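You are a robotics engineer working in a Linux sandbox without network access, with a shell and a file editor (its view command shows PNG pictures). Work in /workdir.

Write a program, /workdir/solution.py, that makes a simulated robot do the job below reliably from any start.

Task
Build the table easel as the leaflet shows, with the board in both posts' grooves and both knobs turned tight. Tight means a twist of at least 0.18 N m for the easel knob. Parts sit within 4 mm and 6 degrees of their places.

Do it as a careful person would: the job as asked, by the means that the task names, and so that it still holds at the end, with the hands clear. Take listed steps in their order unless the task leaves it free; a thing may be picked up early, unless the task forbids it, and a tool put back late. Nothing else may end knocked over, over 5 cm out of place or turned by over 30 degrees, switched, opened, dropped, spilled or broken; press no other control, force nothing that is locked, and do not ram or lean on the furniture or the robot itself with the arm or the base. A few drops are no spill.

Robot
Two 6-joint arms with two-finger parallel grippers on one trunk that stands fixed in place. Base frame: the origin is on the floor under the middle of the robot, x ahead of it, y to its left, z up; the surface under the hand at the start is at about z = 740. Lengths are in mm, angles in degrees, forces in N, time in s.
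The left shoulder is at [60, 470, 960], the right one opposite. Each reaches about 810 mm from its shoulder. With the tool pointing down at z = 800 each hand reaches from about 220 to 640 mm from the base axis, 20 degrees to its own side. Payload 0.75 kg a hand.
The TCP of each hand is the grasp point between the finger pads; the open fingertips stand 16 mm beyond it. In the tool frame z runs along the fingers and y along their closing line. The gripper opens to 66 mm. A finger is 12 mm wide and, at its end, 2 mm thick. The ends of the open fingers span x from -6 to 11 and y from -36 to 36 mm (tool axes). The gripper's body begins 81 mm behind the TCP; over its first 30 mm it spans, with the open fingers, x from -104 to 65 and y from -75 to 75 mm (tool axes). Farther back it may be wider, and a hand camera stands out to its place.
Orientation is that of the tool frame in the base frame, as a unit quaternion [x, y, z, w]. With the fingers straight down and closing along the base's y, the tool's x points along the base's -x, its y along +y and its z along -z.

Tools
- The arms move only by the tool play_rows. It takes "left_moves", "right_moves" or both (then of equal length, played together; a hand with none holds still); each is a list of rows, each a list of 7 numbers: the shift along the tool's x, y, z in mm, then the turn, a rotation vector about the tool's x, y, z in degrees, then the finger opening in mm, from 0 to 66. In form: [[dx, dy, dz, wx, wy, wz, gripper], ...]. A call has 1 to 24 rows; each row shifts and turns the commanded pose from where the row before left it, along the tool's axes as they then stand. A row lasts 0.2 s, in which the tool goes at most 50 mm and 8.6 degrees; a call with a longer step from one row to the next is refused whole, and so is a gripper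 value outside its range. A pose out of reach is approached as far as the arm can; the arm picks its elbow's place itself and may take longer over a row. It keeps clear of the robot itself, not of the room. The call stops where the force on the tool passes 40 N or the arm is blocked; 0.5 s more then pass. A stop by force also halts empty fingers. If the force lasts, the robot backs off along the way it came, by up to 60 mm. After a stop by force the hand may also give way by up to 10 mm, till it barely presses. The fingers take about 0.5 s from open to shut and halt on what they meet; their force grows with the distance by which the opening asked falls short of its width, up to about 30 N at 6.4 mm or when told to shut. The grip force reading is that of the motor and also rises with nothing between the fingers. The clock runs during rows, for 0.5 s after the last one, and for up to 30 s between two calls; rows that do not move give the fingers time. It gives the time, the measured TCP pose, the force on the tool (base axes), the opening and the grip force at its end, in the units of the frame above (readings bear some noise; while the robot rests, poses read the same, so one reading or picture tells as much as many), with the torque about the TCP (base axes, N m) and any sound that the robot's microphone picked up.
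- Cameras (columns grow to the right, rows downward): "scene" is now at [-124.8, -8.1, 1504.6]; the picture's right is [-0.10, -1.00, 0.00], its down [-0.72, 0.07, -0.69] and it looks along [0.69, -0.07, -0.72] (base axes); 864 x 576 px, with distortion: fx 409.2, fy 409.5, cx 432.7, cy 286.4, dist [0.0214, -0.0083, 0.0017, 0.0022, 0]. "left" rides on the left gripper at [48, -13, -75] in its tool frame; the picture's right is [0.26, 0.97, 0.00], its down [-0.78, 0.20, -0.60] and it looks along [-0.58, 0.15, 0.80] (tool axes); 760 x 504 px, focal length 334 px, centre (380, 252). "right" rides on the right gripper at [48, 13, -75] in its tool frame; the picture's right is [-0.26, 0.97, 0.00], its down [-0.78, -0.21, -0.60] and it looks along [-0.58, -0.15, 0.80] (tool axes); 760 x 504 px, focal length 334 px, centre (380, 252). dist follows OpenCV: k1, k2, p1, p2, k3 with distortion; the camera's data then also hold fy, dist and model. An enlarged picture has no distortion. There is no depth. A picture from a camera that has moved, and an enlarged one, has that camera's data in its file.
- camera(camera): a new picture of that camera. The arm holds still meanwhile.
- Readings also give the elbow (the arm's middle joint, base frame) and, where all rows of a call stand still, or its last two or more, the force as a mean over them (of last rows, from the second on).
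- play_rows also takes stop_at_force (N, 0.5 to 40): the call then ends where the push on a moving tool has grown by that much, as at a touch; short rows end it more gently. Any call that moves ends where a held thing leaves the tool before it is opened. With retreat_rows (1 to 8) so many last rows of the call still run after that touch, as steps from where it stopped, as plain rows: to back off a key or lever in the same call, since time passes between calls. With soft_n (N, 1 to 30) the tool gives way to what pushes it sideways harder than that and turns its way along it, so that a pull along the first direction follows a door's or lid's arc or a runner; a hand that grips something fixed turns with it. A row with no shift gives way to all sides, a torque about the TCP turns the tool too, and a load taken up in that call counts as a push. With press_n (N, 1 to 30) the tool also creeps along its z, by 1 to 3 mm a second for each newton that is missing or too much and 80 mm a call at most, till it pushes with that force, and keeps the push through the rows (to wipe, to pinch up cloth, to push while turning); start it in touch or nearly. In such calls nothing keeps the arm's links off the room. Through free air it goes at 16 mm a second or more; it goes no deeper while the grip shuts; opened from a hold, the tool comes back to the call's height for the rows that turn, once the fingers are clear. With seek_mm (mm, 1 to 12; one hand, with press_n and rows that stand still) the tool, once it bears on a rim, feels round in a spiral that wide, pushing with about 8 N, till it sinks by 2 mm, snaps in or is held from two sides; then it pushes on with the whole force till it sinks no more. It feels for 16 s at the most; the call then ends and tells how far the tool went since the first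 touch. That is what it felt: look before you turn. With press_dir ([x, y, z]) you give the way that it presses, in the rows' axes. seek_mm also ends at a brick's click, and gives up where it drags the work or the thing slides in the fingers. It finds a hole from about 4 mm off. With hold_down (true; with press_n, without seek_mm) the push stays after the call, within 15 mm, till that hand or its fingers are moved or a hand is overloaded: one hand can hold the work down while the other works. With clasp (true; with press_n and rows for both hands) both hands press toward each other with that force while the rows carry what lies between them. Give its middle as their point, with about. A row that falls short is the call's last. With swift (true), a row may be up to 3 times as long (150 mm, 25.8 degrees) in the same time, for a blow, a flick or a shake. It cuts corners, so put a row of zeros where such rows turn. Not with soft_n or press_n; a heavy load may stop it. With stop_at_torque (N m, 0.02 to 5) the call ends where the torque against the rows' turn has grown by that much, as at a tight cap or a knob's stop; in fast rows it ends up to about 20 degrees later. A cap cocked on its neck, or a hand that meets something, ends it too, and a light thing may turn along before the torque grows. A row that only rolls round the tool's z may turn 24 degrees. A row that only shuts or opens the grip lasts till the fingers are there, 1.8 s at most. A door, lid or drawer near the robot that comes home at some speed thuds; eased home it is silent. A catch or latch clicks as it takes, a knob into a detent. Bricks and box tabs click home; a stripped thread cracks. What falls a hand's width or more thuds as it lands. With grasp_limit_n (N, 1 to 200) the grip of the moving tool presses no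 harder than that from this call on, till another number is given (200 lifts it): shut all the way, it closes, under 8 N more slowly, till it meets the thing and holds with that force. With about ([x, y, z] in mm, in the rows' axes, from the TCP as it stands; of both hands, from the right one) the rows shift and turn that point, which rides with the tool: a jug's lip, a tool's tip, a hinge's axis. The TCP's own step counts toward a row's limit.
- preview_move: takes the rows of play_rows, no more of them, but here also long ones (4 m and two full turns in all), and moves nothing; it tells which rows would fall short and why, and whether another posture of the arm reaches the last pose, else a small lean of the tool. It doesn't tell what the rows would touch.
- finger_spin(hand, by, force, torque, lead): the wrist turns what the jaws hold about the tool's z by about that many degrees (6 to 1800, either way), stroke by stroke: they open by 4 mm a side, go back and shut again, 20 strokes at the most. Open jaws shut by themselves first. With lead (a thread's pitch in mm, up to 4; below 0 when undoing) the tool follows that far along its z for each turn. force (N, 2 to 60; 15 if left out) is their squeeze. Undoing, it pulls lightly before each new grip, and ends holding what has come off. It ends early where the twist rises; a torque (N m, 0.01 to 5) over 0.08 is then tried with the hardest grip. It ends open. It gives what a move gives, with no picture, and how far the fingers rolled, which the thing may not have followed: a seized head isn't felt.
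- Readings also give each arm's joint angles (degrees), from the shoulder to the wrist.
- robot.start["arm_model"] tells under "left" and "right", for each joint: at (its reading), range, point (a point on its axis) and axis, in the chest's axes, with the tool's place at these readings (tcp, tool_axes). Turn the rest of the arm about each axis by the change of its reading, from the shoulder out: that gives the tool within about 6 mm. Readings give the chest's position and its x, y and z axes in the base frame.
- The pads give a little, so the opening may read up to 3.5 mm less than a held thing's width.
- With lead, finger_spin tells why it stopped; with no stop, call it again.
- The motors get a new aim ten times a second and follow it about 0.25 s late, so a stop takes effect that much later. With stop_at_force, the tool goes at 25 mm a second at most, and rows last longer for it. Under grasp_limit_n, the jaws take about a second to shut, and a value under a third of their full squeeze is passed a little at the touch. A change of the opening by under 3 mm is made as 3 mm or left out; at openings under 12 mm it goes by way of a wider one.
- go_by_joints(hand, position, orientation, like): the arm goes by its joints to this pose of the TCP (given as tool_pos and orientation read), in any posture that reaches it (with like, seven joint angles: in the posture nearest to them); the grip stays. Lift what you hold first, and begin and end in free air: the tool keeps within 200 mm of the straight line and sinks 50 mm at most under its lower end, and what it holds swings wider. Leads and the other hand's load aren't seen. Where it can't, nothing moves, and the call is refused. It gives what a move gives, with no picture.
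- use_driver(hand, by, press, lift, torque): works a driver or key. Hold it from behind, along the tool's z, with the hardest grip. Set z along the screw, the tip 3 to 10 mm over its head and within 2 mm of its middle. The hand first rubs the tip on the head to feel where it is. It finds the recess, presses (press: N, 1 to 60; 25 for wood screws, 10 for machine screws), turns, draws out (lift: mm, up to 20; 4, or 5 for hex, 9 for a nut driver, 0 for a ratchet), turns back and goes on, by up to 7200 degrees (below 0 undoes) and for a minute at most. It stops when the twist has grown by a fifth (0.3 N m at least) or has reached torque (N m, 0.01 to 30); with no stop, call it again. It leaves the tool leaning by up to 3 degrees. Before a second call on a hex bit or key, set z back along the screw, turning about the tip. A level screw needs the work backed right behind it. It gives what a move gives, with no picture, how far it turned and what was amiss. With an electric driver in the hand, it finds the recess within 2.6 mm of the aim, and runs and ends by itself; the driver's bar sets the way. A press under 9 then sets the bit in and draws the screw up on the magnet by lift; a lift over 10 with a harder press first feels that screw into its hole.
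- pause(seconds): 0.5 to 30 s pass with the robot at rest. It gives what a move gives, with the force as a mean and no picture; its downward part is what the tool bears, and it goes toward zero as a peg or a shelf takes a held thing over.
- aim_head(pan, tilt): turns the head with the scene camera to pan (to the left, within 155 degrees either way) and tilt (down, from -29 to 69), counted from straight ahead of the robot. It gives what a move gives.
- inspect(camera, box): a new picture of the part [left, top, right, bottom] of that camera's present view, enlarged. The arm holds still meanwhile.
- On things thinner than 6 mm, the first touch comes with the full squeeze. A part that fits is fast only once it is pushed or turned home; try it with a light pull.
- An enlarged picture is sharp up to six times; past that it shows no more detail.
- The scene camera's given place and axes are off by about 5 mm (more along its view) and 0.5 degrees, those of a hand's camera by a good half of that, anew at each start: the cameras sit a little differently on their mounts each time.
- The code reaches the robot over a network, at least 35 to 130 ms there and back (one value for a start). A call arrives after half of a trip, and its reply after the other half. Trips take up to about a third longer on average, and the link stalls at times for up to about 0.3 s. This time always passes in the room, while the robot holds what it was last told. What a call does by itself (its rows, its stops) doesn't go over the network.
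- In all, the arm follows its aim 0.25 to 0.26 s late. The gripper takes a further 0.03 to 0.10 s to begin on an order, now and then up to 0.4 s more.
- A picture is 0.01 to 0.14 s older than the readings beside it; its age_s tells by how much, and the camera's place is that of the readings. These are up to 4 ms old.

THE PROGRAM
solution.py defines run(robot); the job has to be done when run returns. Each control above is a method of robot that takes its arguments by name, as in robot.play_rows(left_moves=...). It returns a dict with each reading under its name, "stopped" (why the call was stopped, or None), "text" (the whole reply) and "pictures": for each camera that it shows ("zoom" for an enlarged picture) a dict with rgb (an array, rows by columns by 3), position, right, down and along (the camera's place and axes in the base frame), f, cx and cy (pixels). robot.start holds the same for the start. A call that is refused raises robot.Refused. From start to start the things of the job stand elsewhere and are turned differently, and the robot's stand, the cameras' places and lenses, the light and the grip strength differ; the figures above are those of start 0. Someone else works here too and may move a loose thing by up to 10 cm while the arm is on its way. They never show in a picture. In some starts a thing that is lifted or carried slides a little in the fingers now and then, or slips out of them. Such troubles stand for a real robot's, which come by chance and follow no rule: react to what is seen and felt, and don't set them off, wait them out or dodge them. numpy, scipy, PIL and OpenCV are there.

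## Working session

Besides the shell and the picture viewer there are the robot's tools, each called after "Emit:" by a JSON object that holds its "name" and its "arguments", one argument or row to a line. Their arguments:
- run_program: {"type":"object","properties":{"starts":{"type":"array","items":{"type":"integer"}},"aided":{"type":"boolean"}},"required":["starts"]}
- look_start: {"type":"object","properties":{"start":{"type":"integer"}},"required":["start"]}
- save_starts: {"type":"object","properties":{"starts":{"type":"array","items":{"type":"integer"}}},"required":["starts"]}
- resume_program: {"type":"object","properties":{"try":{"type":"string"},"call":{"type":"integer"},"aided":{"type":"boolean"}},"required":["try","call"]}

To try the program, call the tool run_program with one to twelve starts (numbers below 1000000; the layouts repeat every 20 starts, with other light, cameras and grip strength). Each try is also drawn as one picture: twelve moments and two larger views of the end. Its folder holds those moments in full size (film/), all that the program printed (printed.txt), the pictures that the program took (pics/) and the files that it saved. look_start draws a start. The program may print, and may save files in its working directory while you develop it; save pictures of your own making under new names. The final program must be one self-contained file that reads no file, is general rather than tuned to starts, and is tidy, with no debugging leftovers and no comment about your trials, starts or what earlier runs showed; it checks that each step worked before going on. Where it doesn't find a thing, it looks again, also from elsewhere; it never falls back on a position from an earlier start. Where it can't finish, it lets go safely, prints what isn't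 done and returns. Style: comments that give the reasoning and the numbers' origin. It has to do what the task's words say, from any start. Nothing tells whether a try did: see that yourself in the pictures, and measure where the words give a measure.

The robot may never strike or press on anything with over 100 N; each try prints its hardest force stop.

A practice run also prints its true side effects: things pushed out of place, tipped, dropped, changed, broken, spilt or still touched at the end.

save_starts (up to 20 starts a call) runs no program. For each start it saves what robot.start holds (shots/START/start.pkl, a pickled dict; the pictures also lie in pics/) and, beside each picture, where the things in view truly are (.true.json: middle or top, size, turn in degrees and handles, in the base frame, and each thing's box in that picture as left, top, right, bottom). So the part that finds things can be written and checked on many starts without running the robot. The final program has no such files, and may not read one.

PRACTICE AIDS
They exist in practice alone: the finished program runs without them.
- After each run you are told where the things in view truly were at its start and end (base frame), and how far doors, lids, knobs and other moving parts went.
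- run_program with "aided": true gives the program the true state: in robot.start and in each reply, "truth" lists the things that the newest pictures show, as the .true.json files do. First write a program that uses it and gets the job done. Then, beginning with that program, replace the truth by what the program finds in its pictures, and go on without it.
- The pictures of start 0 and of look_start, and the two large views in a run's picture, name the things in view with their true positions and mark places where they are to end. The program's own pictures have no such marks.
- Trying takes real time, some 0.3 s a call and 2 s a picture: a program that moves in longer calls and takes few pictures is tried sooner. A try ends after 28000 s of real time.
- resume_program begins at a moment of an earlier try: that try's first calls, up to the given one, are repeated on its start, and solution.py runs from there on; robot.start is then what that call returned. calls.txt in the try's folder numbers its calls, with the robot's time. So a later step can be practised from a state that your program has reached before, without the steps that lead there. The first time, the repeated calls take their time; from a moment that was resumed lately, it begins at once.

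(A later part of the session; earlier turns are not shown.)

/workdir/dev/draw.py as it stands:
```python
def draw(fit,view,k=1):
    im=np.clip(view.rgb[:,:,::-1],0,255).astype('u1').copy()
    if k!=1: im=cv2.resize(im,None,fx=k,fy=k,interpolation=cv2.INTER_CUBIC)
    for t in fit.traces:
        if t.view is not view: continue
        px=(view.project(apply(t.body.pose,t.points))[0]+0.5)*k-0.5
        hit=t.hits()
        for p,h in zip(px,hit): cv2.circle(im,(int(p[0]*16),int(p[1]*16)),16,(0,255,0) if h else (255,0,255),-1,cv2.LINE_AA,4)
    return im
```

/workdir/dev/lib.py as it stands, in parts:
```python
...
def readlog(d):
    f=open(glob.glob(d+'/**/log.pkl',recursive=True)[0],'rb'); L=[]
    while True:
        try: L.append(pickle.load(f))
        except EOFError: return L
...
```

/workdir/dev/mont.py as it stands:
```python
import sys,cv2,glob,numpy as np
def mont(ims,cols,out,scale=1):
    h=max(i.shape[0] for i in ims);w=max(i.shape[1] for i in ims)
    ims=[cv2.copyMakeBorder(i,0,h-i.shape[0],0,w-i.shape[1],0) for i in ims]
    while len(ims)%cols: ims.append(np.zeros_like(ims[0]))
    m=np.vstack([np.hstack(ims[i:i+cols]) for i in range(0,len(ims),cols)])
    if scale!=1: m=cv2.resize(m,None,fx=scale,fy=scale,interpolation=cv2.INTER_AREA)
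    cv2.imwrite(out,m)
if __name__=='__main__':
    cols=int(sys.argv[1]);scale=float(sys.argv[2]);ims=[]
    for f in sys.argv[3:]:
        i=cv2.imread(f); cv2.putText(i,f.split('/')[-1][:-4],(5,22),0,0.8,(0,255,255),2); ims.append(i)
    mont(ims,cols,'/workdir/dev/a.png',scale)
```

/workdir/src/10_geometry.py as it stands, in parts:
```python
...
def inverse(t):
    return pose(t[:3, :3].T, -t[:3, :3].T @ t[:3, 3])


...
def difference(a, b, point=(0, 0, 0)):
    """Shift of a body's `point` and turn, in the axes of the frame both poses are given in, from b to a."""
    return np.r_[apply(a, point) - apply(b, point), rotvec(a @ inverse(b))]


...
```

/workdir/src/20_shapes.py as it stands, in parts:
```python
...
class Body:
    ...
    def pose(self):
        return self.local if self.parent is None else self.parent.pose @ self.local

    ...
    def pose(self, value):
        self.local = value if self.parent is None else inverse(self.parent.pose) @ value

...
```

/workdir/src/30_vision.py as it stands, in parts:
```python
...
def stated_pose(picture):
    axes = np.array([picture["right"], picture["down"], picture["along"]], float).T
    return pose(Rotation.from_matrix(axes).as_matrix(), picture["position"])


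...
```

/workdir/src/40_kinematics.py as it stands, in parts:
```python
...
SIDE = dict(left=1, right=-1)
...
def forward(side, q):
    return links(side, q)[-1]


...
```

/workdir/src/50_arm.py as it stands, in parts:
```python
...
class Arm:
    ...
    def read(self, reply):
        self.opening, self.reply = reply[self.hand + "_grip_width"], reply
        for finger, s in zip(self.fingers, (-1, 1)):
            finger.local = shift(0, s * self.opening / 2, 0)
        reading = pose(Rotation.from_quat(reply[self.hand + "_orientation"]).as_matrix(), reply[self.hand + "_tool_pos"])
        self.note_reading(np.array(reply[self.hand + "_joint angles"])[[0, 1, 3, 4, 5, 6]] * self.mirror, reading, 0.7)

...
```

```bash
cd /workdir && cat src/70_plan.py src/80_skills.py dev/goals.py dev/e5.py dev/logger.py dev/build.sh
```

```text
# ---------------------------------------------------------------------------
# Planning: room to move, ways between postures, and the choice of hand and grasp.
# ---------------------------------------------------------------------------

PINCH = np.array([3.5, 0, 10])     # the middle of the pads' ends, in the tool's axes: that is where they bear
TABLE_BODY = Body("table", block_shape(cuboid((150, 900), (-900, 900), (TABLE - 60, TABLE))))
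WALL_SHAPE = block_shape(cuboid((0, 300), (-700, 700), (TABLE, TABLE + 290)))


def clearance(movers, obstacles, enough=30.0):
    """The least distance between two lists of (shape, pose), or `enough` if that is less."""
    least = enough
    for shape, where in movers:
        centre = apply(where, shape.middle)
        for other, there in obstacles:
            if np.linalg.norm(centre - apply(there, other.middle)) > shape.radius + other.radius + least:
                continue
            relative = inverse(there) @ where
            for a, b, t in ((shape, other, relative), (other, shape, inverse(relative))):
                points, near = apply(t, a.skin), apply(t, a.middle)
                for solid in b.solids:
                    if solid.distance(near) < a.radius + least:
                        least = min(least, solid.distance(points).min())
    return least


def placed(bodies):
    return [(body.shape, body.pose) for body in bodies]


def hand_at(arm, tool, opening):
    return [(arm.tool.shape, tool)] + [(f.shape, tool @ shift(0, s * opening / 2)) for f, s in zip(arm.fingers, (-1, 1))]


def limbs_at(arm, q):
    return [(limb.shape, where) for limb, where in zip(arm.limbs, arm.limb_poses(q))]


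def strain(q):
    """What speaks against a posture: a straight elbow or wrist, where small moves take large turns,
    and joints near their stops."""
    to_stop = np.minimum(q - JOINT_LOW, JOINT_HIGH - q).min()
    return 12 * ramp(q[2], 50, 20) ** 2 + 14 * ramp(abs(q[4]), 28, 6) ** 2 + 6 * ramp(to_stop, 20, 3) + abs(q[3]) / 45


def pinches(kind):
    """Where a part may be gripped: (point, closing axis, width, what speaks against it), in its own axes."""
    if kind == "fork":
        return ([((0, 0, z), X, 34, abs(z - 46) / 5) for z in (38, 46, 54)]
                + [((0, 0, z), Y, 12, 1 + abs(z - 42) / 5) for z in (34, 42)])
    if kind == "post":      # near the middle its weight twists it least; the top is for a hand from above
        return [((0, 0, z), axis, 22, (z - 95) / 25 + against)
                for z in (100, 115, 130, 145, 160) for axis, against in ((Y, 0), (X, 1))]
    if kind == "rail":
        return [((x, 0, 0), axis, width, abs(x) / 6) for x in (-15, 0, 15) for axis, width in ((Y, 24), (Z, 12))]
    if kind == "roll":
        return [((0, 0, z), t[:3, 0], 42, abs(z) / 4) for z in (-12, 0, 12) for t in turns(Z, 24)[:12]]
    if kind == "cup":
        return [((0, 0, z), t[:3, 0], 44, abs(z - 38) / 8) for z in (38, 44) for t in turns(Z, 16)[:8]]
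    if kind == "knob":      # the pads lie on two lobes each
        return [((0, 0, 13), t[:3, 1], 30, 0) for t in turns(Z, 6)[:3]]


class Grasp:
    """The tool's pose in a part's frame, with the fingers closing along `axis` on `point`."""

    def __init__(self, point, axis, approach, width, cost=0.0):
        self.local = frame(approach, np.cross(axis, approach), point) @ shift(*-PINCH)
        self.point, self.axis, self.width, self.cost = np.array(point, float), axis, width, cost
        self.opening = min(width + 14, 66)


def grasps(kind, where):
    """The grasps with the fingers closing about level, and not from below, on a part at this pose.
    On a thin part they are raised till the fingertips keep 1.5 mm off the floor."""
    found = []
    up = where[2, :3]
    floor = (SHAPES[kind].corners @ up).min()
    for point, axis, width, cost in pinches(kind):
        if abs(axis @ up) < 0.14:
            steepest = -unit(up - axis * (axis @ up))
            for tilt, side in itertools.product(range(-90, 91, 10), (-1, 1)):
                approach = turn(axis, tilt)[:3, :3] @ steepest
                below = (FINGER_TIP - PINCH[2]) * np.cos(np.radians(tilt)) + 5 * abs(np.sin(np.radians(tilt)))
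                lift = max(0, floor + 1.5 + below - up @ point)
                found.append(Grasp(point + lift * up, side * axis, approach, width, cost + lift / 3 + abs(tilt) / 40))
    return found


class Goal:
    """A place for a part: its pose in `parent`, the turns of the part that leave it the same, how far it
    slides in from above, and its `tips`, the points that go in first."""

    def __init__(self, parent, local, depth, tips, alike=(np.eye(4),)):
        self.parent, self.local, self.depth, self.alike = parent, local, depth, alike
        self.tips = np.array(tips, float)

    def poses(self):
        return [self.parent.pose @ self.local @ same for same in self.alike]


class Planner:
    STANDOFF = 40.0     # from here the fingers go straight in
    HOVER = 14.0        # a part is first held this far over the rim that it is to enter

    def __init__(self, room):
        self.room = room

    def obstacles(self, arm, without=()):
        """Beyond the trays stands the leaflet, 265 mm high; a wall there keeps the hands off it."""
        far = max(apply(tray.pose, tray.shape.corners)[:, 0].max() for tray in self.room.all("tray"))
        wall = (WALL_SHAPE, shift(far + 15))
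        others = [body for other in self.room.arms if other is not arm for body in other.bodies]
        return [wall] + placed(body for body in self.room.things + others + [TABLE_BODY] if body not in without)

    def way(self, arm, goal):
        """Postures through which the arm gets to `goal` by its joints. Where it can't go straight, it is
        raised at the shoulder or folded at the elbow on the way; failing that, detours are drawn by lot."""
        obstacles = self.obstacles(arm, [arm.held])

        def room_at(q):
            tool = arm.model(q)
            load = [(arm.held.shape, tool @ arm.held.local)] if arm.held else []
            return clearance(hand_at(arm, tool, arm.opening) + limbs_at(arm, q) + load, obstacles)

        ends = [(arm.tool.pose, room_at(arm.q)), (arm.model(goal), room_at(goal))]

        def free(a, b):
            count = int(np.abs(b - a) @ (10, 10, 8, 5, 6, 3) / 22) + 2     # mm that the hand goes for a degree
            for share in sorted(np.arange(1, count + 1) / count, key=lambda s: abs(s - 0.5)):
                q = a + (b - a) * share
                needed = min([25] + [room - 1.5 + 0.2 * gap(arm.model(q), tool)[0] for tool, room in ends])
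                if np.any(q < JOINT_LOW) or np.any(q > JOINT_HIGH) or room_at(q) < needed:
                    return False
            return True

        lifts = [size * np.array(way) for size in (7, 14, 24, 36) for way in ((0, -1, 0, 0, 1, 0), (0, -1.3, 0.8, 0, 0.5, 0))]
        lot = np.random.default_rng(0)
        detours = [[]] + [vias for lift in lifts for vias in ([arm.q + lift], [goal + lift], [arm.q + lift, goal + lift])]
        detours += [[arm.q + a, (arm.q + goal) / 2 + lifts[-1] + lot.normal(0, (15, 10, 15, 30, 25, 30)), goal + b]
                    for a, b in lot.choice(lifts, (60, 2))]
        for vias in detours:
            path = [arm.q, *vias, goal]
            if all(free(a, b) for a, b in zip(path, path[1:])):
                return path[1:]
        raise Trouble(f"no free way for the {arm.hand} arm")

    def reach(self, arm, tool, rise):
        """The least strained posture at `tool` from which the hand can also back off and rise."""
        best = (np.inf, None)
        for q in arm.postures(tool, 4):
            others = [arm.posture(t, q, 4) for t in (tool @ shift(0, 0, -self.STANDOFF), shift(0, 0, rise) @ tool)]
            if all(other is not None and np.abs(other - q).max() < 45 for other in others):
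                best = min(best, (max(strain(each) for each in (q, *others)), q), key=lambda b: b[0])
        return best

    def room_for(self, arm, q, tool, opening, rise, obstacles):
        """Clearance of the hand at `tool`, backed off and raised. The fingertips may come near the floor."""
        hand = hand_at(arm, tool, opening)
        least = min(clearance(hand[:1] + limbs_at(arm, q), obstacles) - 4, clearance(hand[1:], obstacles) + 2)
        for t in (tool @ shift(0, 0, -self.STANDOFF / 2), tool @ shift(0, 0, -self.STANDOFF), shift(0, 0, rise) @ tool):
            if least > 0:
                least = min(least, clearance(hand_at(arm, t, opening), obstacles))
        return least

    def unseen(self, arm, tool, points):
        """The share of these points that lie outside the picture of the hand's camera."""
        x, y, z = apply(inverse(tool @ arm.camera.local), points).T
        return np.mean((np.abs(x) > 1.05 * z) | (np.abs(y) > 0.7 * z))

    def transfer(self, part, start, rise, goal, arms=None, options=None):
        """The best (cost, arm, grasp, posture at the start, pose at the goal, posture there), or None."""
        plans = []
        ends = goal.poses()
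        for arm in arms or self.room.arms:
            tried = {}      # on a round part many grasps and turns come to the same pose of the hand
            for grasp in options or grasps(part.name, start):
                cost, q = self.reach(arm, start @ grasp.local, rise)
                for end in ends if q is not None else ():
                    tool = end @ grasp.local
                    if tool[2, 2] < 0.1:
                        key = (tool.round(1) + 0).tobytes()
                        if key not in tried:
                            more, there = self.reach(arm, tool, goal.depth + self.HOVER)
                            tried[key] = more + 4 * self.unseen(arm, tool, apply(end, goal.tips)), there
                        more, there = tried[key]
                        if there is not None:
                            plans.append((grasp.cost + cost + more, arm, grasp, q, end, there))
        best, known = None, {}
        for cost, arm, grasp, q, end, there in sorted(plans, key=lambda plan: plan[0]):
            if best and cost >= best[0]:
                break
            obstacles = self.obstacles(arm, [part])
            if (arm, grasp) not in known:
                own = clearance(hand_at(arm, grasp.local, grasp.opening), [(part.shape, np.eye(4))])
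                known[arm, grasp] = own > 2.5 and self.room_for(arm, q, start @ grasp.local, grasp.opening, rise, obstacles)
            least = known[arm, grasp]
            if least > 3:
                least = min(least, self.room_for(arm, there, end @ grasp.local, grasp.opening, goal.depth + self.HOVER, obstacles))
            cost += 3 * ramp(least, 8, 3)
            if least > 3 and (best is None or cost < best[0]):
                best = (cost, arm, grasp, q, end, there)
        return best

# ---------------------------------------------------------------------------
# Skills: taking a part and setting it into its place.
# ---------------------------------------------------------------------------

GRIP_FORCE = dict(roll=16, cup=9)      # paper and thin plastic; all else takes the full squeeze


class Hands:
    def __init__(self, room):
        self.room, self.planner = room, Planner(room)

    def go(self, arm, q):
        for via in self.planner.way(arm, q):
            arm.jump(via)

    def go_to(self, arm, tool, near):
        q = arm.posture(tool, near, 1.0)
        if q is None:
            raise Trouble(f"the {arm.hand} arm doesn't reach")
        self.go(arm, q)

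    def home(self, arm):
        """Beside the table's corner, clear of the other arm and of the scene camera's view."""
        return arm.postures(frame(-Z, -X, (250, 520 * arm.side, 1050)))[0]

    def park(self, arm):
        if np.abs(arm.q - self.home(arm)).max() > 8:
            self.go(arm, self.home(arm))

    def calibrate(self, arm):
        """Looks at the things on the table with the wrist bent and rolled in several ways, from so high
        that the readings' errors do no harm."""
        target = middle(self.room.all("base")[0]) + (0, 120 * arm.side, 0)
        for tilt, swing, roll in ((0, 0, 0), (35, -50, 0), (35, 20, 60), (25, 70, -60)):
            rotation = turn(Z, -35 * arm.side + swing * arm.side) @ turn(Y, -tilt) @ frame(-Z, -X) @ turn(Z, roll)
            sight = (rotation @ arm.camera.local)[:3, 2]
            tool = shift(*target - 220 * unit(sight * (1, 1, 0)) * (1 + sight[2])) @ shift(0, 0, 210) @ rotation
            found = arm.postures(tool, 5)
            if found:
                self.go(arm, min(found, key=strain))
                fit = self.room.look([arm])
                note('cal',arm.hand,arm.q,arm.errors[:15])

    def sight(self, arm, part, *spots):
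        fit = self.room.look([arm], *(spots or [apply(part.pose, part.shape.corners)]))
        return fit

    def pick(self, arm, part, grasp, q, rise):
        arm.set_grip(grasp.opening)
        self.go_to(arm, part.pose @ grasp.local @ shift(0, 0, -Planner.STANDOFF), q)
        for back in (14, 0):
            self.sight(arm, part)
            arm.move(part.pose @ grasp.local @ shift(0, 0, -back), pace=5)
        arm.settle(part.pose @ grasp.local, tolerance=1.2, tries=2)
        note('at grasp',difference(arm.tool.pose,part.pose@grasp.local))
        arm.set_grip(0, GRIP_FORCE.get(part.name, 200))
        note('closed',arm.opening,grasp.width,arm.reply[arm.hand+'_gripper_force'],difference(arm.tool.pose,part.pose@grasp.local))
        self.take_hold(arm, part, grasp)
        arm.move(shift(0, 0, rise) @ arm.tool.pose, free=False)
        fit=self.sight(arm, part)
        note('lifted',arm.opening,fit.moved(part))

    def take_hold(self, arm, part, grasp):
        """The closing fingers centre the part and square it up."""
        part.attach(arm.tool)
        point, axis = apply(part.local, grasp.point), part.local[:3, :3] @ grasp.axis
        part.local = shift(0, -point[1]) @ turn(np.cross(axis, Y), angle_between(axis, Y), point) @ part.local
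        part.allow((0.5, 0.25, 0.5), (0.4, 0.7, 0.4), grasp.point)
        part.loosen((1.5, 0.7, 1.5), (1.5, 3, 1.5))
        arm.held, arm.grasp = part, grasp

    def insert(self, arm, goal, end, q):
        part = arm.held
        seat = inverse(goal.parent.pose) @ end

        def tool_at(height):
            return shift(0, 0, height) @ goal.parent.pose @ seat @ inverse(part.local)

        def tip():
            return apply(part.local, goal.tips.mean(0))

        def off():
            return difference(part.pose, goal.parent.pose @ seat, goal.tips.mean(0))

        def look():
            fit=self.sight(arm, part, np.r_[apply(part.pose, goal.tips), apply(shift(0, 0, goal.depth) @ end, goal.tips)])
            note('seen',off(),'in hand',fit.moved(part),'sd',np.sqrt(np.diag(fit.doubt(part))))

        self.go_to(arm, tool_at(goal.depth + Planner.HOVER), q)
        look()
        arm.move(tool_at(goal.depth + 4), tip(), pace=4)
        for _ in range(3):
            arm.settle(tool_at(goal.depth + 3), tip(), 0.6)
            note('settled',off())
            look()
            if np.linalg.norm(off()[:2]) < 0.7:
                break
        arm.move(tool_at(goal.depth - 6), tip(), pace=2, free=False)
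        note('entered',off(),arm.reply[arm.hand+'_wrist_force'])
        look()
        if off()[2] < goal.depth - 2.5:
            arm.move(tool_at(-4), tip(), pace=4, free=False)
            note('down',off(),arm.reply[arm.hand+'_wrist_force'],arm.reply['text'][-200:])
            look()

    def let_go(self, arm, goal):
        part = arm.held
        arm.play([arm.aim_for(arm.q)] * 2)
        arm.set_grip(arm.grasp.opening)
        arm.held = None
        part.attach(goal.parent)
        part.allow((0.3, 0.3, 0.3), (0.4, 0.4, 0.4))
        part.loosen(1, 1.5)
        arm.move(arm.tool.pose @ shift(0, 0, -Planner.STANDOFF), pace=5)
        self.sight(arm, part)
def goals(base):
    G={}
    for s in(-1,1):
        G['fork',s]=Goal(base,shift(s*FORK_X,FORK_Y,-SLOT_DEPTH)@turn(Z,90),SLOT_DEPTH,[(0,0,0)],turns(Z,2))
        G['post',s]=Goal(base,shift(s*POST_X,0,-SOCKET_DEPTH)@turn(Z,90+90*s),SOCKET_DEPTH,[(0,0,0)])
        G['cup',s]=Goal(base,shift(s*CUP_X,CUP_Y,-RECESS_DEPTH),RECESS_DEPTH,[(0,0,0)],turns(Z,16))
        G['knob',s]=Goal(base,shift(s*POST_X,0,168),12,[(0,0,0)],turns(Z,12))
    G['roll',0]=Goal(base,shift(0,FORK_Y,33)@turn(Y,90),14,[(0,0,-92),(0,0,92)],[a@b for a in turns(Z,2) for b in turns(X,2)])
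    G['rail',0]=Goal(base,shift(0,0,162),24,[(100,0,-6),(-100,0,-6)],turns(Z,2))
    G['board',0]=Goal(base,shift(0,0,78),156,[(94,0,-78),(-94,0,-78)],turns(Z,2))
    return G
def begin(robot):
    room=Room(robot); H=Hands(room)
    for a in room.arms:
        room.fit_camera(a); a.jump(H.home(a))
    room.face_table(); room.take_stock()
    for t in room.things: note(t.name,middle(t),round(heading(t.pose[:3,0]),1),t.pose[:3,2])
    for a in room.arms: H.calibrate(a); H.park(a)
    return room,H
def goals(base):
    G={}
    for s in(-1,1):
        G['fork',s]=Goal(base,shift(s*FORK_X,FORK_Y,-SLOT_DEPTH)@turn(Z,90),SLOT_DEPTH,[(0,0,0)],turns(Z,2))
        G['post',s]=Goal(base,shift(s*POST_X,0,-SOCKET_DEPTH)@turn(Z,90+90*s),SOCKET_DEPTH,[(0,0,0)])
        G['cup',s]=Goal(base,shift(s*CUP_X,CUP_Y,-RECESS_DEPTH),RECESS_DEPTH,[(0,0,0)],turns(Z,16))
        G['knob',s]=Goal(base,shift(s*POST_X,0,168),12,[(0,0,0)],turns(Z,12))
    G['roll',0]=Goal(base,shift(0,FORK_Y,33)@turn(Y,90),14,[(0,0,-92),(0,0,92)],[a@b for a in turns(Z,2) for b in turns(X,2)])
    G['rail',0]=Goal(base,shift(0,0,162),24,[(100,0,-6),(-100,0,-6)],turns(Z,2))
    G['board',0]=Goal(base,shift(0,0,78),156,[(94,0,-78),(-94,0,-78)],turns(Z,2))
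    return G
def begin(robot):
    room=Room(robot); H=Hands(room)
    for a in room.arms:
        room.fit_camera(a); a.jump(H.home(a))
    room.face_table(); room.take_stock()
    for t in room.things: note(t.name,middle(t),round(heading(t.pose[:3,0]),1),t.pose[:3,2])
    for a in room.arms: H.calibrate(a); H.park(a)
    return room,H
def run(robot):
    room,H=begin(robot); base=room.all('base')[0]; G=goals(base); used=[]
    for key in [('fork',1),('fork',-1),('post',-1),('cup',-1)]:
        plans=[(H.planner.transfer(p,p.pose,30,G[key]),p) for p in room.all(key[0]) if p not in used]; plans=sorted([x for x in plans if x[0]],key=lambda x:x[0][0])
        if not plans: note('no plan',key); continue
        (c,a,g,q,end,q2),p=plans[0]; used.append(p); note('PLAN',key,c,a.hand,g.point,q,q2)
        H.pick(a,p,g,q,30); H.insert(a,G[key],end,q2); H.let_go(a,G[key]); note('END',difference(p.pose,end)); H.park(a)

# ---- development only: record every call ----
import pickle as _pk, sys as _sys, time as _tm
class _Rec:
    def __init__(s,robot):
        s._r=robot; s.Refused=robot.Refused; s.start=robot.start; s._f=open('log.pkl','wb'); s.n=0; s._put('start',{},robot.start)
    def _put(s,n,k,r):
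        if isinstance(r,dict): r={**r,'pictures':{c:{a:b for a,b in p.items() if a!='rgb'} for c,p in r.get('pictures',{}).items()}}
        _pk.dump((n,k,r),s._f); s._f.flush()
    def __getattr__(s,n):
        def call(**k):
            s.n+=1
            try: r=getattr(s._r,n)(**k)
            except s.Refused as e:
                s._put(n,k,str(e)); raise
            s._put(n,k,r); return r
        return call
_fits=[0]
def trace_fit(fit):
    ims=[]
    for v in dict.fromkeys(t.view for t in fit.traces):
        im=np.clip(v.rgb[:,:,::-1],0,255).astype('u1').copy()
        for t in fit.traces:
            if t.view is v:
                px=v.project(apply(t.body.pose,t.points))[0]
                for p,h in zip(px,t.hits()): cv2.circle(im,(int(p[0]*16),int(p[1]*16)),16,(0,255,0) if h else (255,0,255),-1,cv2.LINE_AA,4)
        ims.append(cv2.copyMakeBorder(im,0,576-im.shape[0],0,864-im.shape[1],0))
    if ims:
        while len(ims)>3 and len(ims)%4: ims.append(ims[0]*0)
        cv2.imwrite('fit%03d.jpg'%_rec.n,np.hstack(ims) if len(ims)<4 else np.vstack([np.hstack(ims[i:i+4]) for i in range(0,len(ims),4)]))
    note('   fit',' '.join('%s %.2f'%(b.name,fit.support(b)) for b in dict.fromkeys(t.body for t in fit.traces) if fit.lengths([b])[1]>20),'|',*[fit.moved(b) for b in fit.free if b.name in('tool','head')])
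_run=run
_out=None
def run(robot):
    global _out,_rec,note
    if type(robot).__name__=='Replay':
        return _run(robot)
    _rec=_Rec(robot); _out=open('notes.txt','w'); t0=_tm.time()
    def note(*a): print('[%d]'%_rec.n,*a,file=_out,flush=True)
    try: _run(_rec)
    finally: print('wall %.0f s'%(_tm.time()-t0))
#!/bin/bash
# build.sh [experiment file]
cd /workdir
{ cat src/[0-9]*.py; echo "np.set_printoptions(precision=2,suppress=True,linewidth=200)"; [ -n "$1" ] && cat $1; cat dev/logger.py; } > solution.py
python3 -c "import runpy; runpy.run_path('solution.py')"
```

```bash
cd /workdir && ls runs/012_start15 && cat runs/012_start15/notes.txt | cut -c1-260 && cat runs/012_start15/printed.txt | tail -20; cat dev/lib.py
```

```text
calls.txt
film
film.png
fit021.jpg
fit023.jpg
fit025.jpg
fit027.jpg
fit029.jpg
fit032.jpg
fit034.jpg
fit036.jpg
fit038.jpg
fit044.jpg
fit047.jpg
fit052.jpg
fit058.jpg
fit065.jpg
fit071.jpg
fit077.jpg
fit080.jpg
fit085.jpg
fit090.jpg
fit093.jpg
fit099.jpg
fit110.jpg
fit117.jpg
fit121.jpg
fit126.jpg
fit129.jpg
fit134.jpg
log.pkl
notes.txt
pics
printed.txt
solution.py
[8]    cand tray [   0.64  434.   -316.      0.  ] [880.38   0.93]
[9]    cand tray [  0.52 430.   310.   176.  ] [-154.91    0.54]
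[10]    cand base [  0.95 409.99 -14.    96.  ] [525.83   0.73]
[11]    cand board [  0.91 489.99 306.    88.  ] [161.27   0.7 ]
[12]    cand roll [   0.93  461.99 -404.      0.  ] [382.23   0.9 ]
[13]    cand rail [   0.77  461.99 -326.      0.  ] [590.38   0.95]
[14]    cand post [   0.74  453.99 -216.      0.  ] [313.92   0.75]
[15]    cand post [   0.73  457.99 -268.    176.  ] [336.33   0.76]
[16]    cand fork [  0.88 333.99 220.    83.15] [289.5    0.96]
[17]    cand fork [  0.87 337.99 286.    93.55] [269.24   0.93]
[18]    cand cup [  0.78 335.99 344.     0.  ] [110.23   0.78]
[19]    cand cup [  0.77 341.99 418.     0.  ] [67.86  0.71]
[20]    cand knob [   0.88  295.99 -378.      0.  ] [89.24  0.82]
[21]    cand knob [   0.85  313.99 -246.      0.  ] [118.13   0.9 ]
[21]    fit base 0.89 roll 0.91 rail 0.98 post 0.72 post 0.74 knob 0.83 knob 0.86 board 0.91 fork 0.94 fork 0.91 cup 0.83 cup 0.76 | [-3.29 -7.8   4.31  0.64 -0.05 -0.02]
[21]    fit tray 0.96 tray 0.74 |
[21] tray [ 433.94 -316.8   748.  ] -0.6 [ 0. -0.  1.]
[21] tray [437.53 317.46 748.  ] 175.7 [ 0. -0.  1.]
[21] base [410.96 -13.17 755.  ] -83.5 [-0. -0.  1.]
[21] board [497.24 311.66 758.  ] 85.6 [-1.    0.08  0.  ]
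[21] roll [ 457.29 -402.38  766.9 ] 179.7 [ 1.   -0.01 -0.  ]
[21] rail [ 463.3  -324.59  750.  ] -0.5 [0. 0. 1.]
[21] post [ 454.2  -213.11  755.  ] 173.3 [ 1.   -0.01  0.  ]
[21] post [ 453.34 -266.94  755.  ] 173.7 [ 1.   -0.01  0.  ]
[21] fork [337.09 221.35 750.  ] -97.4 [ 0.99 -0.13 -0.  ]
[21] fork [342.16 289.26 750.  ] -89.9 [1. 0. 0.]
[21] cup [342.75 350.28 771.  ] 1.2 [ 0. -0.  1.]
[21] cup [348.34 422.51 771.  ] -1.7 [ 0. -0.  1.]
[21] knob [ 294.73 -377.32  754.5 ] -4.9 [-0.  0.  1.]
[21] knob [ 312.39 -245.23  754.5 ] 29.4 [-0.  0.  1.]
[23]    fit base 0.99 board 0.99 post 0.77 fork 0.83 fork 0.96 finger 1.00 finger 1.00 | [ 0.25 -4.99  1.08 -0.77  2.61  0.34]
[23] cal left [-48.39  22.7   76.89  -0.22  80.57 -13.2 ] [ 0.27  0.14 -0.25 -2.4   1.2   0.42  5.97 -3.65  1.12 -0.02  0.08  0.1  -0.19  0.01 -0.07]
[25]    fit base 0.87 board 1.00 roll 0.57 rail 0.78 post 0.69 post 0.36 knob 0.82 knob 0.83 finger 0.92 finger 1.00 | [-1.62  1.53  1.04 -0.01  0.17  0.09]
[25] cal left [-19.01  -2.29 119.06 -37.53  53.77  87.07] [ 0.33  0.44 -0.23 -2.33  1.03  0.47  4.42 -2.66  2.79 -0.16  0.08  0.13 -0.85 -0.63 -0.39]
[27]    fit base 0.97 board 1.00 roll 0.51 rail 0.90 post 0.87 post 0.90 finger 0.98 finger 0.98 | [-0.63  0.86 -0.52 -0.17 -0.05 -0.02]
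[27] cal left [-59.93  -8.56 126.3   40.13  40.8   -9.27] [ 0.19  0.3  -0.09 -2.4   0.98  0.29  5.48 -1.45  2.02 -0.11  0.    0.08 -1.   -0.69 -0.5 ]
[29]    fit base 1.00 board 1.00 fork 0.91 fork 1.00 cup 0.91 cup 0.92 finger 1.00 finger 0.98 | [ 0.03 -1.03 -1.09  0.26 -0.22  0.07]
[29] cal left [ -61.31   46.03   40.54   27.61   94.54 -154.2 ] [ 0.18  0.53 -0.16 -2.4   0.95  0.23  5.41 -1.58  2.3  -0.11 -0.15  0.07 -0.59 -0.62 -0.57]
[32]    fit base 0.96 roll 0.88 rail 0.99 post 0.66 post 0.81 finger 1.00 finger 1.00 | [-5.6  -5.48  0.82  2.63  1.5  -0.48]
[32] cal right [46.15 19.05 82.7   0.3  78.75 11.12] [-0.49 -0.33  0.29  2.82 -0.7  -0.78 -3.13 -8.91 -0.85  0.14  0.03 -0.19  0.21 -0.15  0.05]
[34]    fit base 0.99 board 0.68 post 0.96 post 0.90 fork 0.80 fork 0.89 cup 0.74 cup 0.73 finger 1.00 finger 0.94 | [-1.4  -1.33  1.93 -0.49 -0.18 -0.4 ]
[34] cal right [ 16.69  -1.76 117.66  36.54  57.78 -88.13] [-0.67 -0.17  0.45  2.85 -1.26 -1.01 -6.1  -9.07  3.24 -0.14  0.09 -0.26 -0.51  0.13 -0.12]
[36]    fit base 1.00 roll 0.80 rail 0.98 post 0.88 post 0.93 knob 0.92 finger 1.00 finger 1.00 | [ 4.51  1.43 -0.09 -0.23 -0.08 -0.22]
[36] cal right [ 66.64  12.09 100.46 -38.57  50.4  131.25] [-0.93 -0.24  0.42  2.88 -1.   -1.31 -5.16 -6.89  2.96 -0.14  0.08 -0.36  0.23  1.34  0.41]
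[38]    fit base 0.98 roll 0.90 rail 0.99 post 0.87 post 0.93 finger 1.00 finger 1.00 | [ 1.45 -0.35  1.17  0.09  0.35  0.07]
[38] cal right [ 66.34  18.7   86.91 -28.    80.93  47.1 ] [-1.07 -0.42  0.55  2.83 -1.04 -1.55 -5.67 -5.31  3.69 -0.09  0.31 -0.42  0.22  0.88  0.52]
[39] PLAN ('fork', 1) 14.453975529344739 left [-0.  -3.3 54. ] [-23.06  45.18  90.3  -11.97  81.39 164.04] [ -46.1    59.61   55.17  -52.44   33.92 -104.21]
[44]    fit base 0.61 board 0.98 fork 0.90 fork 0.89 cup 0.75 cup 0.68 finger 0.97 finger 0.89 | [-0.82  1.13  0.2   0.16  0.16  0.13]
[47]    fit base 0.26 board 0.95 fork 0.95 fork 0.77 cup 0.72 cup 0.69 finger 0.98 finger 0.97 | [ 0.17  0.33 -0.36 -0.07 -0.09  0.11]
[48] at grasp [-0.46  0.55  0.72 -0.1  -0.05 -0.07]
[49] closed 33.0 34 24.3 [-0.45  0.44  0.73 -0.17 -0.02 -0.05]
[52]    fit base 0.81 board 0.97 fork 0.96 fork 0.68 cup 0.64 cup 0.66 finger 0.95 finger 0.94 | [-0.26  0.12 -0.06  0.18 -0.18  0.07]
[52] lifted 33.0 [-2.47  0.07  0.9   0.85 -0.11  1.06]
[58]    fit base 0.96 rail 0.97 post 0.85 post 0.84 fork 0.80 knob 0.98 knob 0.83 finger 0.98 finger 0.96 | [-0.53 -0.69 -0.94 -0.09  0.15 -0.21]
[58] seen [ 2.12 -1.51 36.6   0.17 -0.03 -0.65] in hand [ 0.14 -0.09 -0.27  0.08 -0.32  0.11] sd [0.13 0.09 0.19 0.28 0.16 0.25]
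[63] settled [-1.91  1.38 20.96  0.15  0.44  0.11]
[65]    fit base 0.89 rail 0.97 post 0.86 post 0.82 fork 0.79 knob 1.00 knob 0.75 finger 0.98 finger 0.92 | [ 0.34 -0.27  0.03  0.   -0.02 -0.1 ]
[65] seen [-0.93 -0.4  21.59 -0.07  0.36  0.08] in hand [-0.24 -0.08 -0.32  0.09  0.24  0.02] sd [0.14 0.09 0.21 0.31 0.26 0.28]
[69] settled [ 0.5  -0.27 25.14 -0.06 -0.05  0.05]
[71]    fit base 0.93 rail 0.98 post 0.85 post 0.82 fork 0.81 knob 0.94 knob 0.80 finger 0.98 finger 0.87 | [-0.28 -0.01  0.28  0.03 -0.04  0.02]
[71] seen [ 0.57 -1.84 25.92 -0.19 -0.07  0.18] in hand [ 0.   -0.   -0.09  0.11  0.22 -0.09] sd [0.13 0.09 0.19 0.29 0.16 0.26]
[75] settled [-0.78  0.16 24.98  0.11  0.05 -0.23]
[77]    fit base 0.93 rail 0.97 post 0.85 post 0.83 fork 0.81 knob 1.00 knob 0.87 finger 0.98 finger 0.87 | [-0.13 -0.14  0.02  0.04 -0.04 -0.  ]
[77] seen [-0.44 -1.47 25.76  0.18  0.   -0.21] in hand [-0.    0.   -0.    0.02 -0.03 -0.02] sd [0.13 0.09 0.19 0.29 0.16 0.26]
[78] entered [ 1.   -0.37 19.93 -0.29 -0.19  0.01] [3.9, -4.2, 1.1]
[80]    fit base 0.89 rail 0.97 post 0.84 post 0.83 fork 0.83 knob 1.00 knob 0.81 finger 0.98 finger 0.84 | [ 0.16 -0.15  0.12 -0.02 -0.05 -0.  ]
[80] seen [ 1.12 -1.61 20.78  0.05 -0.19  0.02] in hand [ 0.04 -0.01 -0.22  0.05 -0.35 -0.05] sd [0.13 0.09 0.21 0.32 0.26 0.28]
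[85]    fit base 0.89 rail 0.96 post 0.85 post 0.82 fork 0.84 knob 1.00 knob 0.92 finger 0.99 finger 1.00 | [-0.65  0.15  0.36  0.06 -0.12  0.05]
[85] END [-1.27 -0.51 16.2  -1.26  5.31 -0.03]
[86] no plan ('fork', -1)
[86] PLAN ('post', -1) 5.511500899081225 right [  0.   0. 130.] [  25.34   47.81   73.56    1.47   68.42 -156.07] [  45.48   52.9    74.95  -76.23  -53.51 -128.89]
[90]    fit base 0.82 roll 0.91 rail 0.94 post 0.71 post 0.78 knob 0.92 finger 0.97 finger 0.97 fork 0.94 | [-1.65  2.03 -0.95 -0.09 -0.34  0.3 ]
[93]    fit base 0.83 rail 0.92 post 0.72 post 0.74 knob 0.75 finger 0.88 finger 0.93 roll 0.90 fork 0.95 | [-0.33  0.44 -0.08 -0.06 -0.09  0.08]
[95] at grasp [-0.18 -0.9  -0.76 -0.15 -0.05  0.09]
[96] closed 21.1 22 23.9 [-0.05 -0.41 -0.72  0.04 -0.08 -0.04]
[99]    fit base 0.84 roll 0.91 rail 0.93 post 0.71 post 0.83 knob 0.86 finger 0.87 finger 0.88 fork 0.95 | [-0.29 -0.1  -0.15  0.04 -0.09  0.02]
[99] lifted 21.1 [ 1.56  0.05 -0.18  0.65 -0.17  0.54]
[110]    fit base 0.87 board 0.99 post 0.87 fork 0.93 finger 0.99 finger 1.00 fork 0.10 | [-0.45 -0.03  1.64  0.15 -0.26 -0.51]
[110] seen [-3.67 -2.4  30.92  0.06  0.53 -0.43] in hand [ 0.23 -0.15  0.6   0.34  0.24 -0.06] sd [0.23 0.07 0.16 0.29 0.09 0.08]
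[115] settled [ 1.75 -0.57 24.44 -0.13 -0.23 -0.23]
[117]    fit base 0.86 board 0.99 post 0.86 finger 1.00 finger 1.00 fork 0.95 fork 0.00 | [ 0.09 -0.07  0.25  0.01 -0.01 -0.01]
[117] seen [ 1.35 -1.98 23.48 -0.22 -0.25 -0.24] in hand [ 0.13 -0.06  0.13  0.13 -0.11 -0.  ] sd [0.24 0.07 0.15 0.29 0.08 0.08]
[119] settled [ 0.49 -0.31 24.9  -0.04  0.09 -0.11]
[121]    fit base 0.84 board 0.99 post 0.86 finger 1.00 finger 1.00 fork 0.96 | [-0.02 -0.06 -0.1   0.01  0.01  0.01]
[121] seen [ 0.   -1.71 23.47 -0.08 -0.03  0.12] in hand [ 0.04 -0.06  0.01  0.3  -0.1  -0.12] sd [0.24 0.07 0.15 0.29 0.08 0.08]
[124] settled [ 0.5   0.1  24.63  0.01 -0.16 -0.05]
[126]    fit base 0.84 board 0.99 post 0.87 finger 1.00 finger 0.98 fork 0.96 | [-0.13 -0.04  0.17  0.02  0.01  0.02]
[126] seen [-0.24 -1.28 23.56  0.04 -0.16  0.05] in hand [ 0.07 -0.04  0.06  0.17 -0.05 -0.06] sd [0.25 0.07 0.14 0.28 0.08 0.07]
[127] entered [ 1.79  3.39 25.01  0.92 -0.47  0.08] [-3.5, -3.6, 4.4]
[129]    fit base 0.84 board 0.99 post 0.86 fork 0.94 finger 1.00 finger 1.00 | [ 0.03 -0.13 -0.04 -0.01 -0.03  0.01]
[129] seen [ 1.41  0.39 23.55  0.1  -0.55 -0.06] in hand [ 0.08 -0.03  0.02  0.   -0.88  0.02] sd [0.25 0.07 0.14 0.29 0.08 0.07]
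[134]    fit base 0.95 board 0.97 post 0.28 fork 0.51 cup 0.93 finger 1.00 finger 1.00 | [ 0.12  0.03  0.03  0.04 -0.08  0.01]
[134] END [ 1.35  0.15 25.25 -0.86 -3.11 -1.6 ]
Traceback (most recent call last):
  File "solution.py", line 1500, in run
    try: _run(_rec)
         ~~~~^^^^^^
  File "solution.py", line 1460, in run
    H.pick(a,p,g,q,30); H.insert(a,G[key],end,q2); H.let_go(a,G[key]); note('END',difference(p.pose,end)); H.park(a)
                                                                                                           ~~~~~~^^^
  File "solution.py", line 1346, in park
    self.go(arm, self.home(arm))
    ~~~~~~~^^^^^^^^^^^^^^^^^^^^^
  File "solution.py", line 1331, in go
    for via in self.planner.way(arm, q):
               ~~~~~~~~~~~~~~~~^^^^^^^^
  File "solution.py", line 1260, in way
    raise Trouble(f"no free way for the {arm.hand} arm")
<run_path>.Trouble: no free way for the right arm
import glob, json, pickle, sys, os
import numpy as np, cv2
np.set_printoptions(precision=2,suppress=True,linewidth=200)
for _f in sorted(glob.glob('/workdir/src/[0-9]*.py')): exec(compile(open(_f).read(),_f,'exec'))
sys.path.insert(0,'/workdir/dev')
from mont import mont
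def loadpic(p):
    c=json.load(open(p+'.json')); c['rgb']=cv2.imread(p+'.png')[:,:,::-1]; return c
exec(open('/workdir/dev/draw.py').read())
def truth_bodies(i,things=None):
    T=things or json.load(open(f'/workdir/shots/{i}/pics/000_scene.true.json'))['things']; out=[]
    ry=[t['yaw'] for t in T if t['name']=='paper roll'][0]
    for t in T:
        n=t['name'].split()[-1]
        if n not in SHAPES: continue
        sh=SHAPES[n]; mid=(sh.corners.min(0)+sh.corners.max(0))/2
        if n=='tray': t={**t,'yaw':t['yaw']+90,'centre':[*t['centre'][:2],748]}
        yaw=t['yaw']; R={'fork':turn(X,-90),'board':turn(X,-90),'roll':turn(Y,90),'post':turn(Y,90)@turn(Z,180)}.get(n,np.eye(4))
        if n=='post': yaw=ry
        out.append(Body(n,SHAPES[n],shift(*t['centre'])@turn(Z,yaw)@R@shift(*-mid)))
    return out
def rundir(n=None):
    return sorted(glob.glob('/workdir/runs/*'))[-1] if n is None else glob.glob('/workdir/runs/%03d_*'%int(n))[0]
def readlog(d):
    f=open(glob.glob(d+'/**/log.pkl',recursive=True)[0],'rb'); L=[]
    while True:
        try: L.append(pickle.load(f))
        except EOFError: return L
def callpic(d,k): return loadpic(glob.glob(d+'/pics/%03d_*.png'%k)[0][:-4])
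```

View /workdir/runs/012_start15/film.png

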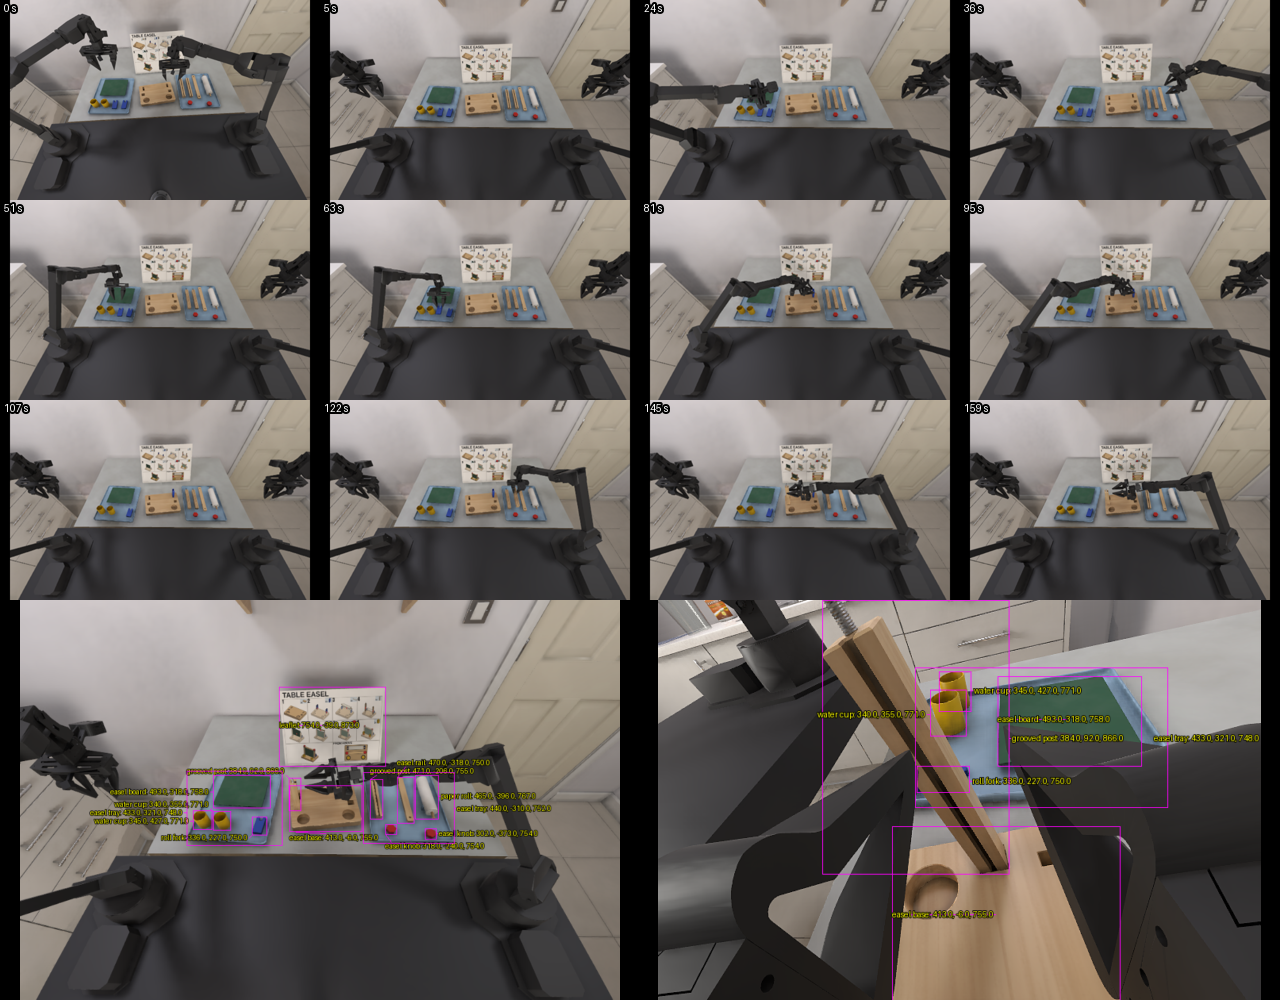

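```bash
cd /workdir && cat > dev/t14.py <<'E'
exec(open('/workdir/dev/lib.py').read())
L=readlog('runs/012_start15')
last={}
mount={}
for i,(n,k,r) in enumerate(L):
    if not isinstance(r,dict): continue
    for h in ('left','right'):
        if h+'_tool_pos' in r:
            T=pose(Rotation.from_quat(r[h+'_orientation']).as_matrix(),r[h+'_tool_pos']); last[h]=T
            q=np.array(r[h+'_joint angles'])[[0,1,3,4,5,6]]*np.array([-SIDE[h],1,1,-SIDE[h],1,-SIDE[h]])
            if h+'_moves' in k or k.get('hand')==h:
                if 58<i<82 or 108<i<131: print(i,n,h,round(r['time_s'],1),T[:3,3],q,'fk-read',difference(forward(SIDE[h],q),T)[:3])
    if n=='camera' and k['camera']!='scene':
        h=k['camera']; p=r['pictures'][h]; M=inverse(last[h])@stated_pose(p)
        mount.setdefault(h,M)
        print(i,'   cam',h,difference(stated_pose(p)@inverse(mount[h]),last[h]),p.get('age_s'))
E
python3 dev/t14.py
```

```text
1    cam left [-0.  0.  0.  0. -0. -0.] 0.028
3    cam right [ 0.  0.  0. -0. -0.  0.] 0.038
23    cam left [ 0.66  0.74 -0.13 -0.17 -0.07 -0.12] 0.023
25    cam left [ 2.17  0.75 -0.76  0.05  0.03 -0.07] 0.029
27    cam left [ 2.    0.94  0.12  0.05 -0.06 -0.1 ] 0.034
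29    cam left [ 0.4  -2.41 -0.76 -0.01 -0.   -0.01] 0.026
32    cam right [-0.17  0.61  0.15 -0.09 -0.07 -0.08] 0.029
34    cam right [-0.82  0.23  0.71 -0.02 -0.02 -0.05] 0.031
36    cam right [-1.3  -0.95  0.35 -0.02  0.01 -0.05] 0.024
38    cam right [-0.81  0.69  0.36 -0.1  -0.09 -0.06] 0.037
43    cam left [ 2.44 -1.48 -1.92 -0.02  0.11 -0.06] 0.043
46    cam left [ 2.31 -1.8  -1.09  0.   -0.    0.03] 0.034
51    cam left [ 2.09 -1.78 -0.9   0.06 -0.02 -0.08] 0.047
57    cam left [ 0.47 -1.54  0.93  0.05 -0.06  0.11] 0.02
59 play_rows left 72.6 [470.5 -84.  833.3] [ -45.9   56.7   55.3  -50.5   36.  -107.9] fk-read [ 0.07  0.11 -0.56]
60 play_rows left 74.1 [469.2 -83.4 832.1] [ -45.9   56.7   55.3  -50.2   36.4 -108.1] fk-read [ 0.18  0.05 -0.16]
61 play_rows left 75.7 [469.9 -84.1 831.1] [ -45.9   56.9   55.3  -50.9   36.  -107.8] fk-read [ 0.15  0.   -0.16]
62 play_rows left 77.3 [469.9 -84.3 831.5] [ -45.9   56.9   55.3  -51.1   36.  -107.6] fk-read [ 0.05 -0.07 -0.26]
63 play_rows left 78.9 [468.4 -82.5 827.9] [ -45.9   56.8   55.9  -51.2   35.9 -107.6] fk-read [ 0.21 -0.36  0.59]
64    cam left [ 0.35 -1.72  0.94 -0.    0.    0.02] 0.053
66 play_rows left 80.9 [468.5 -82.1 828.1] [ -45.9   56.8   55.9  -50.8   36.  -107.8] fk-read [-0.03 -0.19 -0.29]
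67 play_rows left 82.5 [469.9 -84.3 832.9] [ -46.    56.8   55.1  -50.2   36.2 -108.5] fk-read [-0.38 -0.28 -0.58]
68 play_rows left 84.1 [470.1 -84.6 833.3] [ -46.    56.8   55.1  -50.4   36.1 -108.4] fk-read [-0.35 -0.28 -0.59]
69 play_rows left 85.7 [469.8 -84.1 832.4] [ -46.    56.7   55.2  -50.2   36.1 -108.5] fk-read [-0.08 -0.37  0.51]
70    cam left [ 0.23 -1.53  0.54  0.03 -0.05 -0.02] 0.029
72 play_rows left 87.7 [469.7 -84.2 832.8] [ -46.    56.7   55.2  -50.3   36.1 -108.3] fk-read [-0.04 -0.41  0.25]
73 play_rows left 89.2 [469.6 -84.7 834.2] [ -46.    56.7   54.9  -49.9   36.5 -108.6] fk-read [-0.18 -0.13 -0.  ]
74 play_rows left 90.8 [469.3 -83.8 833.1] [ -46.    56.8   54.6  -49.    37.  -109.5] fk-read [-0.31 -0.36  0.21]
75 play_rows left 92.4 [468.9 -83.9 832. ] [ -46.    56.9   54.8  -49.5   36.8 -108.9] fk-read [-0.27 -0.26 -0.35]
76    cam left [ 0.38 -1.59  0.91  0.07 -0.04 -0.03] 0.051
78 play_rows left 95.3 [470.3 -83.9 826.9] [ -45.9   57.5   54.9  -50.9   36.  -107.4] fk-read [-0.02 -0.43 -0.33]
79    cam left [ 0.19 -1.62  0.68  0.12  0.01 -0.05] 0.03
81 play_rows left 96.8 [470.2 -83.3 826.2] [ -45.9   57.5   54.9  -50.4   36.2 -108.1] fk-read [-0.34 -0.3  -0.54]
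84    cam left [ 0.34 -1.47  0.84  0.   -0.04  0.04] 0.03
89    cam right [-1.67  0.32  0.36  0.16 -0.22  0.02] 0.043
92    cam right [-2.08 -0.1   0.14  0.12  0.03 -0.05] 0.041
98    cam right [-1.95  0.26  0.56  0.13  0.04  0.01] 0.024
109    cam right [-1.13 -1.24 -2.11 -0.02  0.    0.08] 0.05
111 play_rows right 135.1 [393.9  86.  888.4] [  45.2   50.1   75.8  -77.2  -52.7 -126.5] fk-read [ 0.11  0.3  -0.03]
112 play_rows right 136.7 [393.7  86.5 888.4] [  45.3   50.1   75.8  -77.3  -52.5 -126.5] fk-read [-0.25  0.3  -0.65]
113 play_rows right 138.2 [394.8  86.1 888.5] [  45.1   50.1   75.6  -77.6  -52.6 -126.5] fk-read [ 0.38 -0.13  0.05]
114 play_rows right 139.9 [395.2  86.3 889. ] [  45.1   50.1   75.6  -77.4  -52.5 -126.9] fk-read [ 0.58 -0.2  -0.21]
115 play_rows right 141.5 [395.7  86.5 888.5] [  45.2   50.1   75.6  -77.4  -52.3 -126.9] fk-read [-0.32  0.18 -0.11]
116    cam right [-0.97 -1.56 -1.86 -0.03  0.03  0.1 ] 0.026
118 play_rows right 143.4 [395.3  86.8 889.5] [  45.2   50.1   75.6  -77.   -52.6 -127.1] fk-read [-0.16  0.17  0.37]
119 play_rows right 145.0 [395.   86.4 888.5] [  45.2   50.1   75.8  -77.   -52.6 -127. ] fk-read [-0.4   0.03  0.1 ]
120    cam right [-1.1  -1.49 -1.88  0.02 -0.01  0.07] 0.044
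122 play_rows right 147.3 [395.6  87.  889.5] [  45.2   50.1   75.7  -76.6  -52.5 -127.4] fk-read [ 0.18 -0.04  0.41]
123 play_rows right 148.8 [395.1  86.4 888.3] [  45.3   50.1   76.   -76.4  -52.4 -127.7] fk-read [-0.5   0.46 -0.06]
124 play_rows right 150.4 [394.4  86.7 888.3] [  45.3   50.    76.1  -76.3  -52.5 -127.7] fk-read [-0.1   0.06  0.83]
125    cam right [-0.93 -1.69 -1.91  0.03  0.08  0.1 ] 0.032
127 play_rows right 153.1 [395.   88.  888.1] [  45.3   50.6   75.7  -75.1  -53.  -128.9] fk-read [0.36 0.11 0.58]
128    cam right [-0.94 -1.27 -1.94  0.04  0.07  0.08] 0.028
130 play_rows right 154.4 [394.9  88.  888.1] [  45.3   50.6   75.7  -75.1  -53.  -129.1] fk-read [0.46 0.11 0.58]
133    cam right [-0.86 -1.47 -2.04 -0.01  0.09  0.05] 0.031
```

```bash
cd /workdir && python3 dev/mont.py 1 1 runs/012_start15/fit077.jpg runs/012_start15/fit126.jpg runs/012_start15/fit129.jpg
```

```text
(no output)
```

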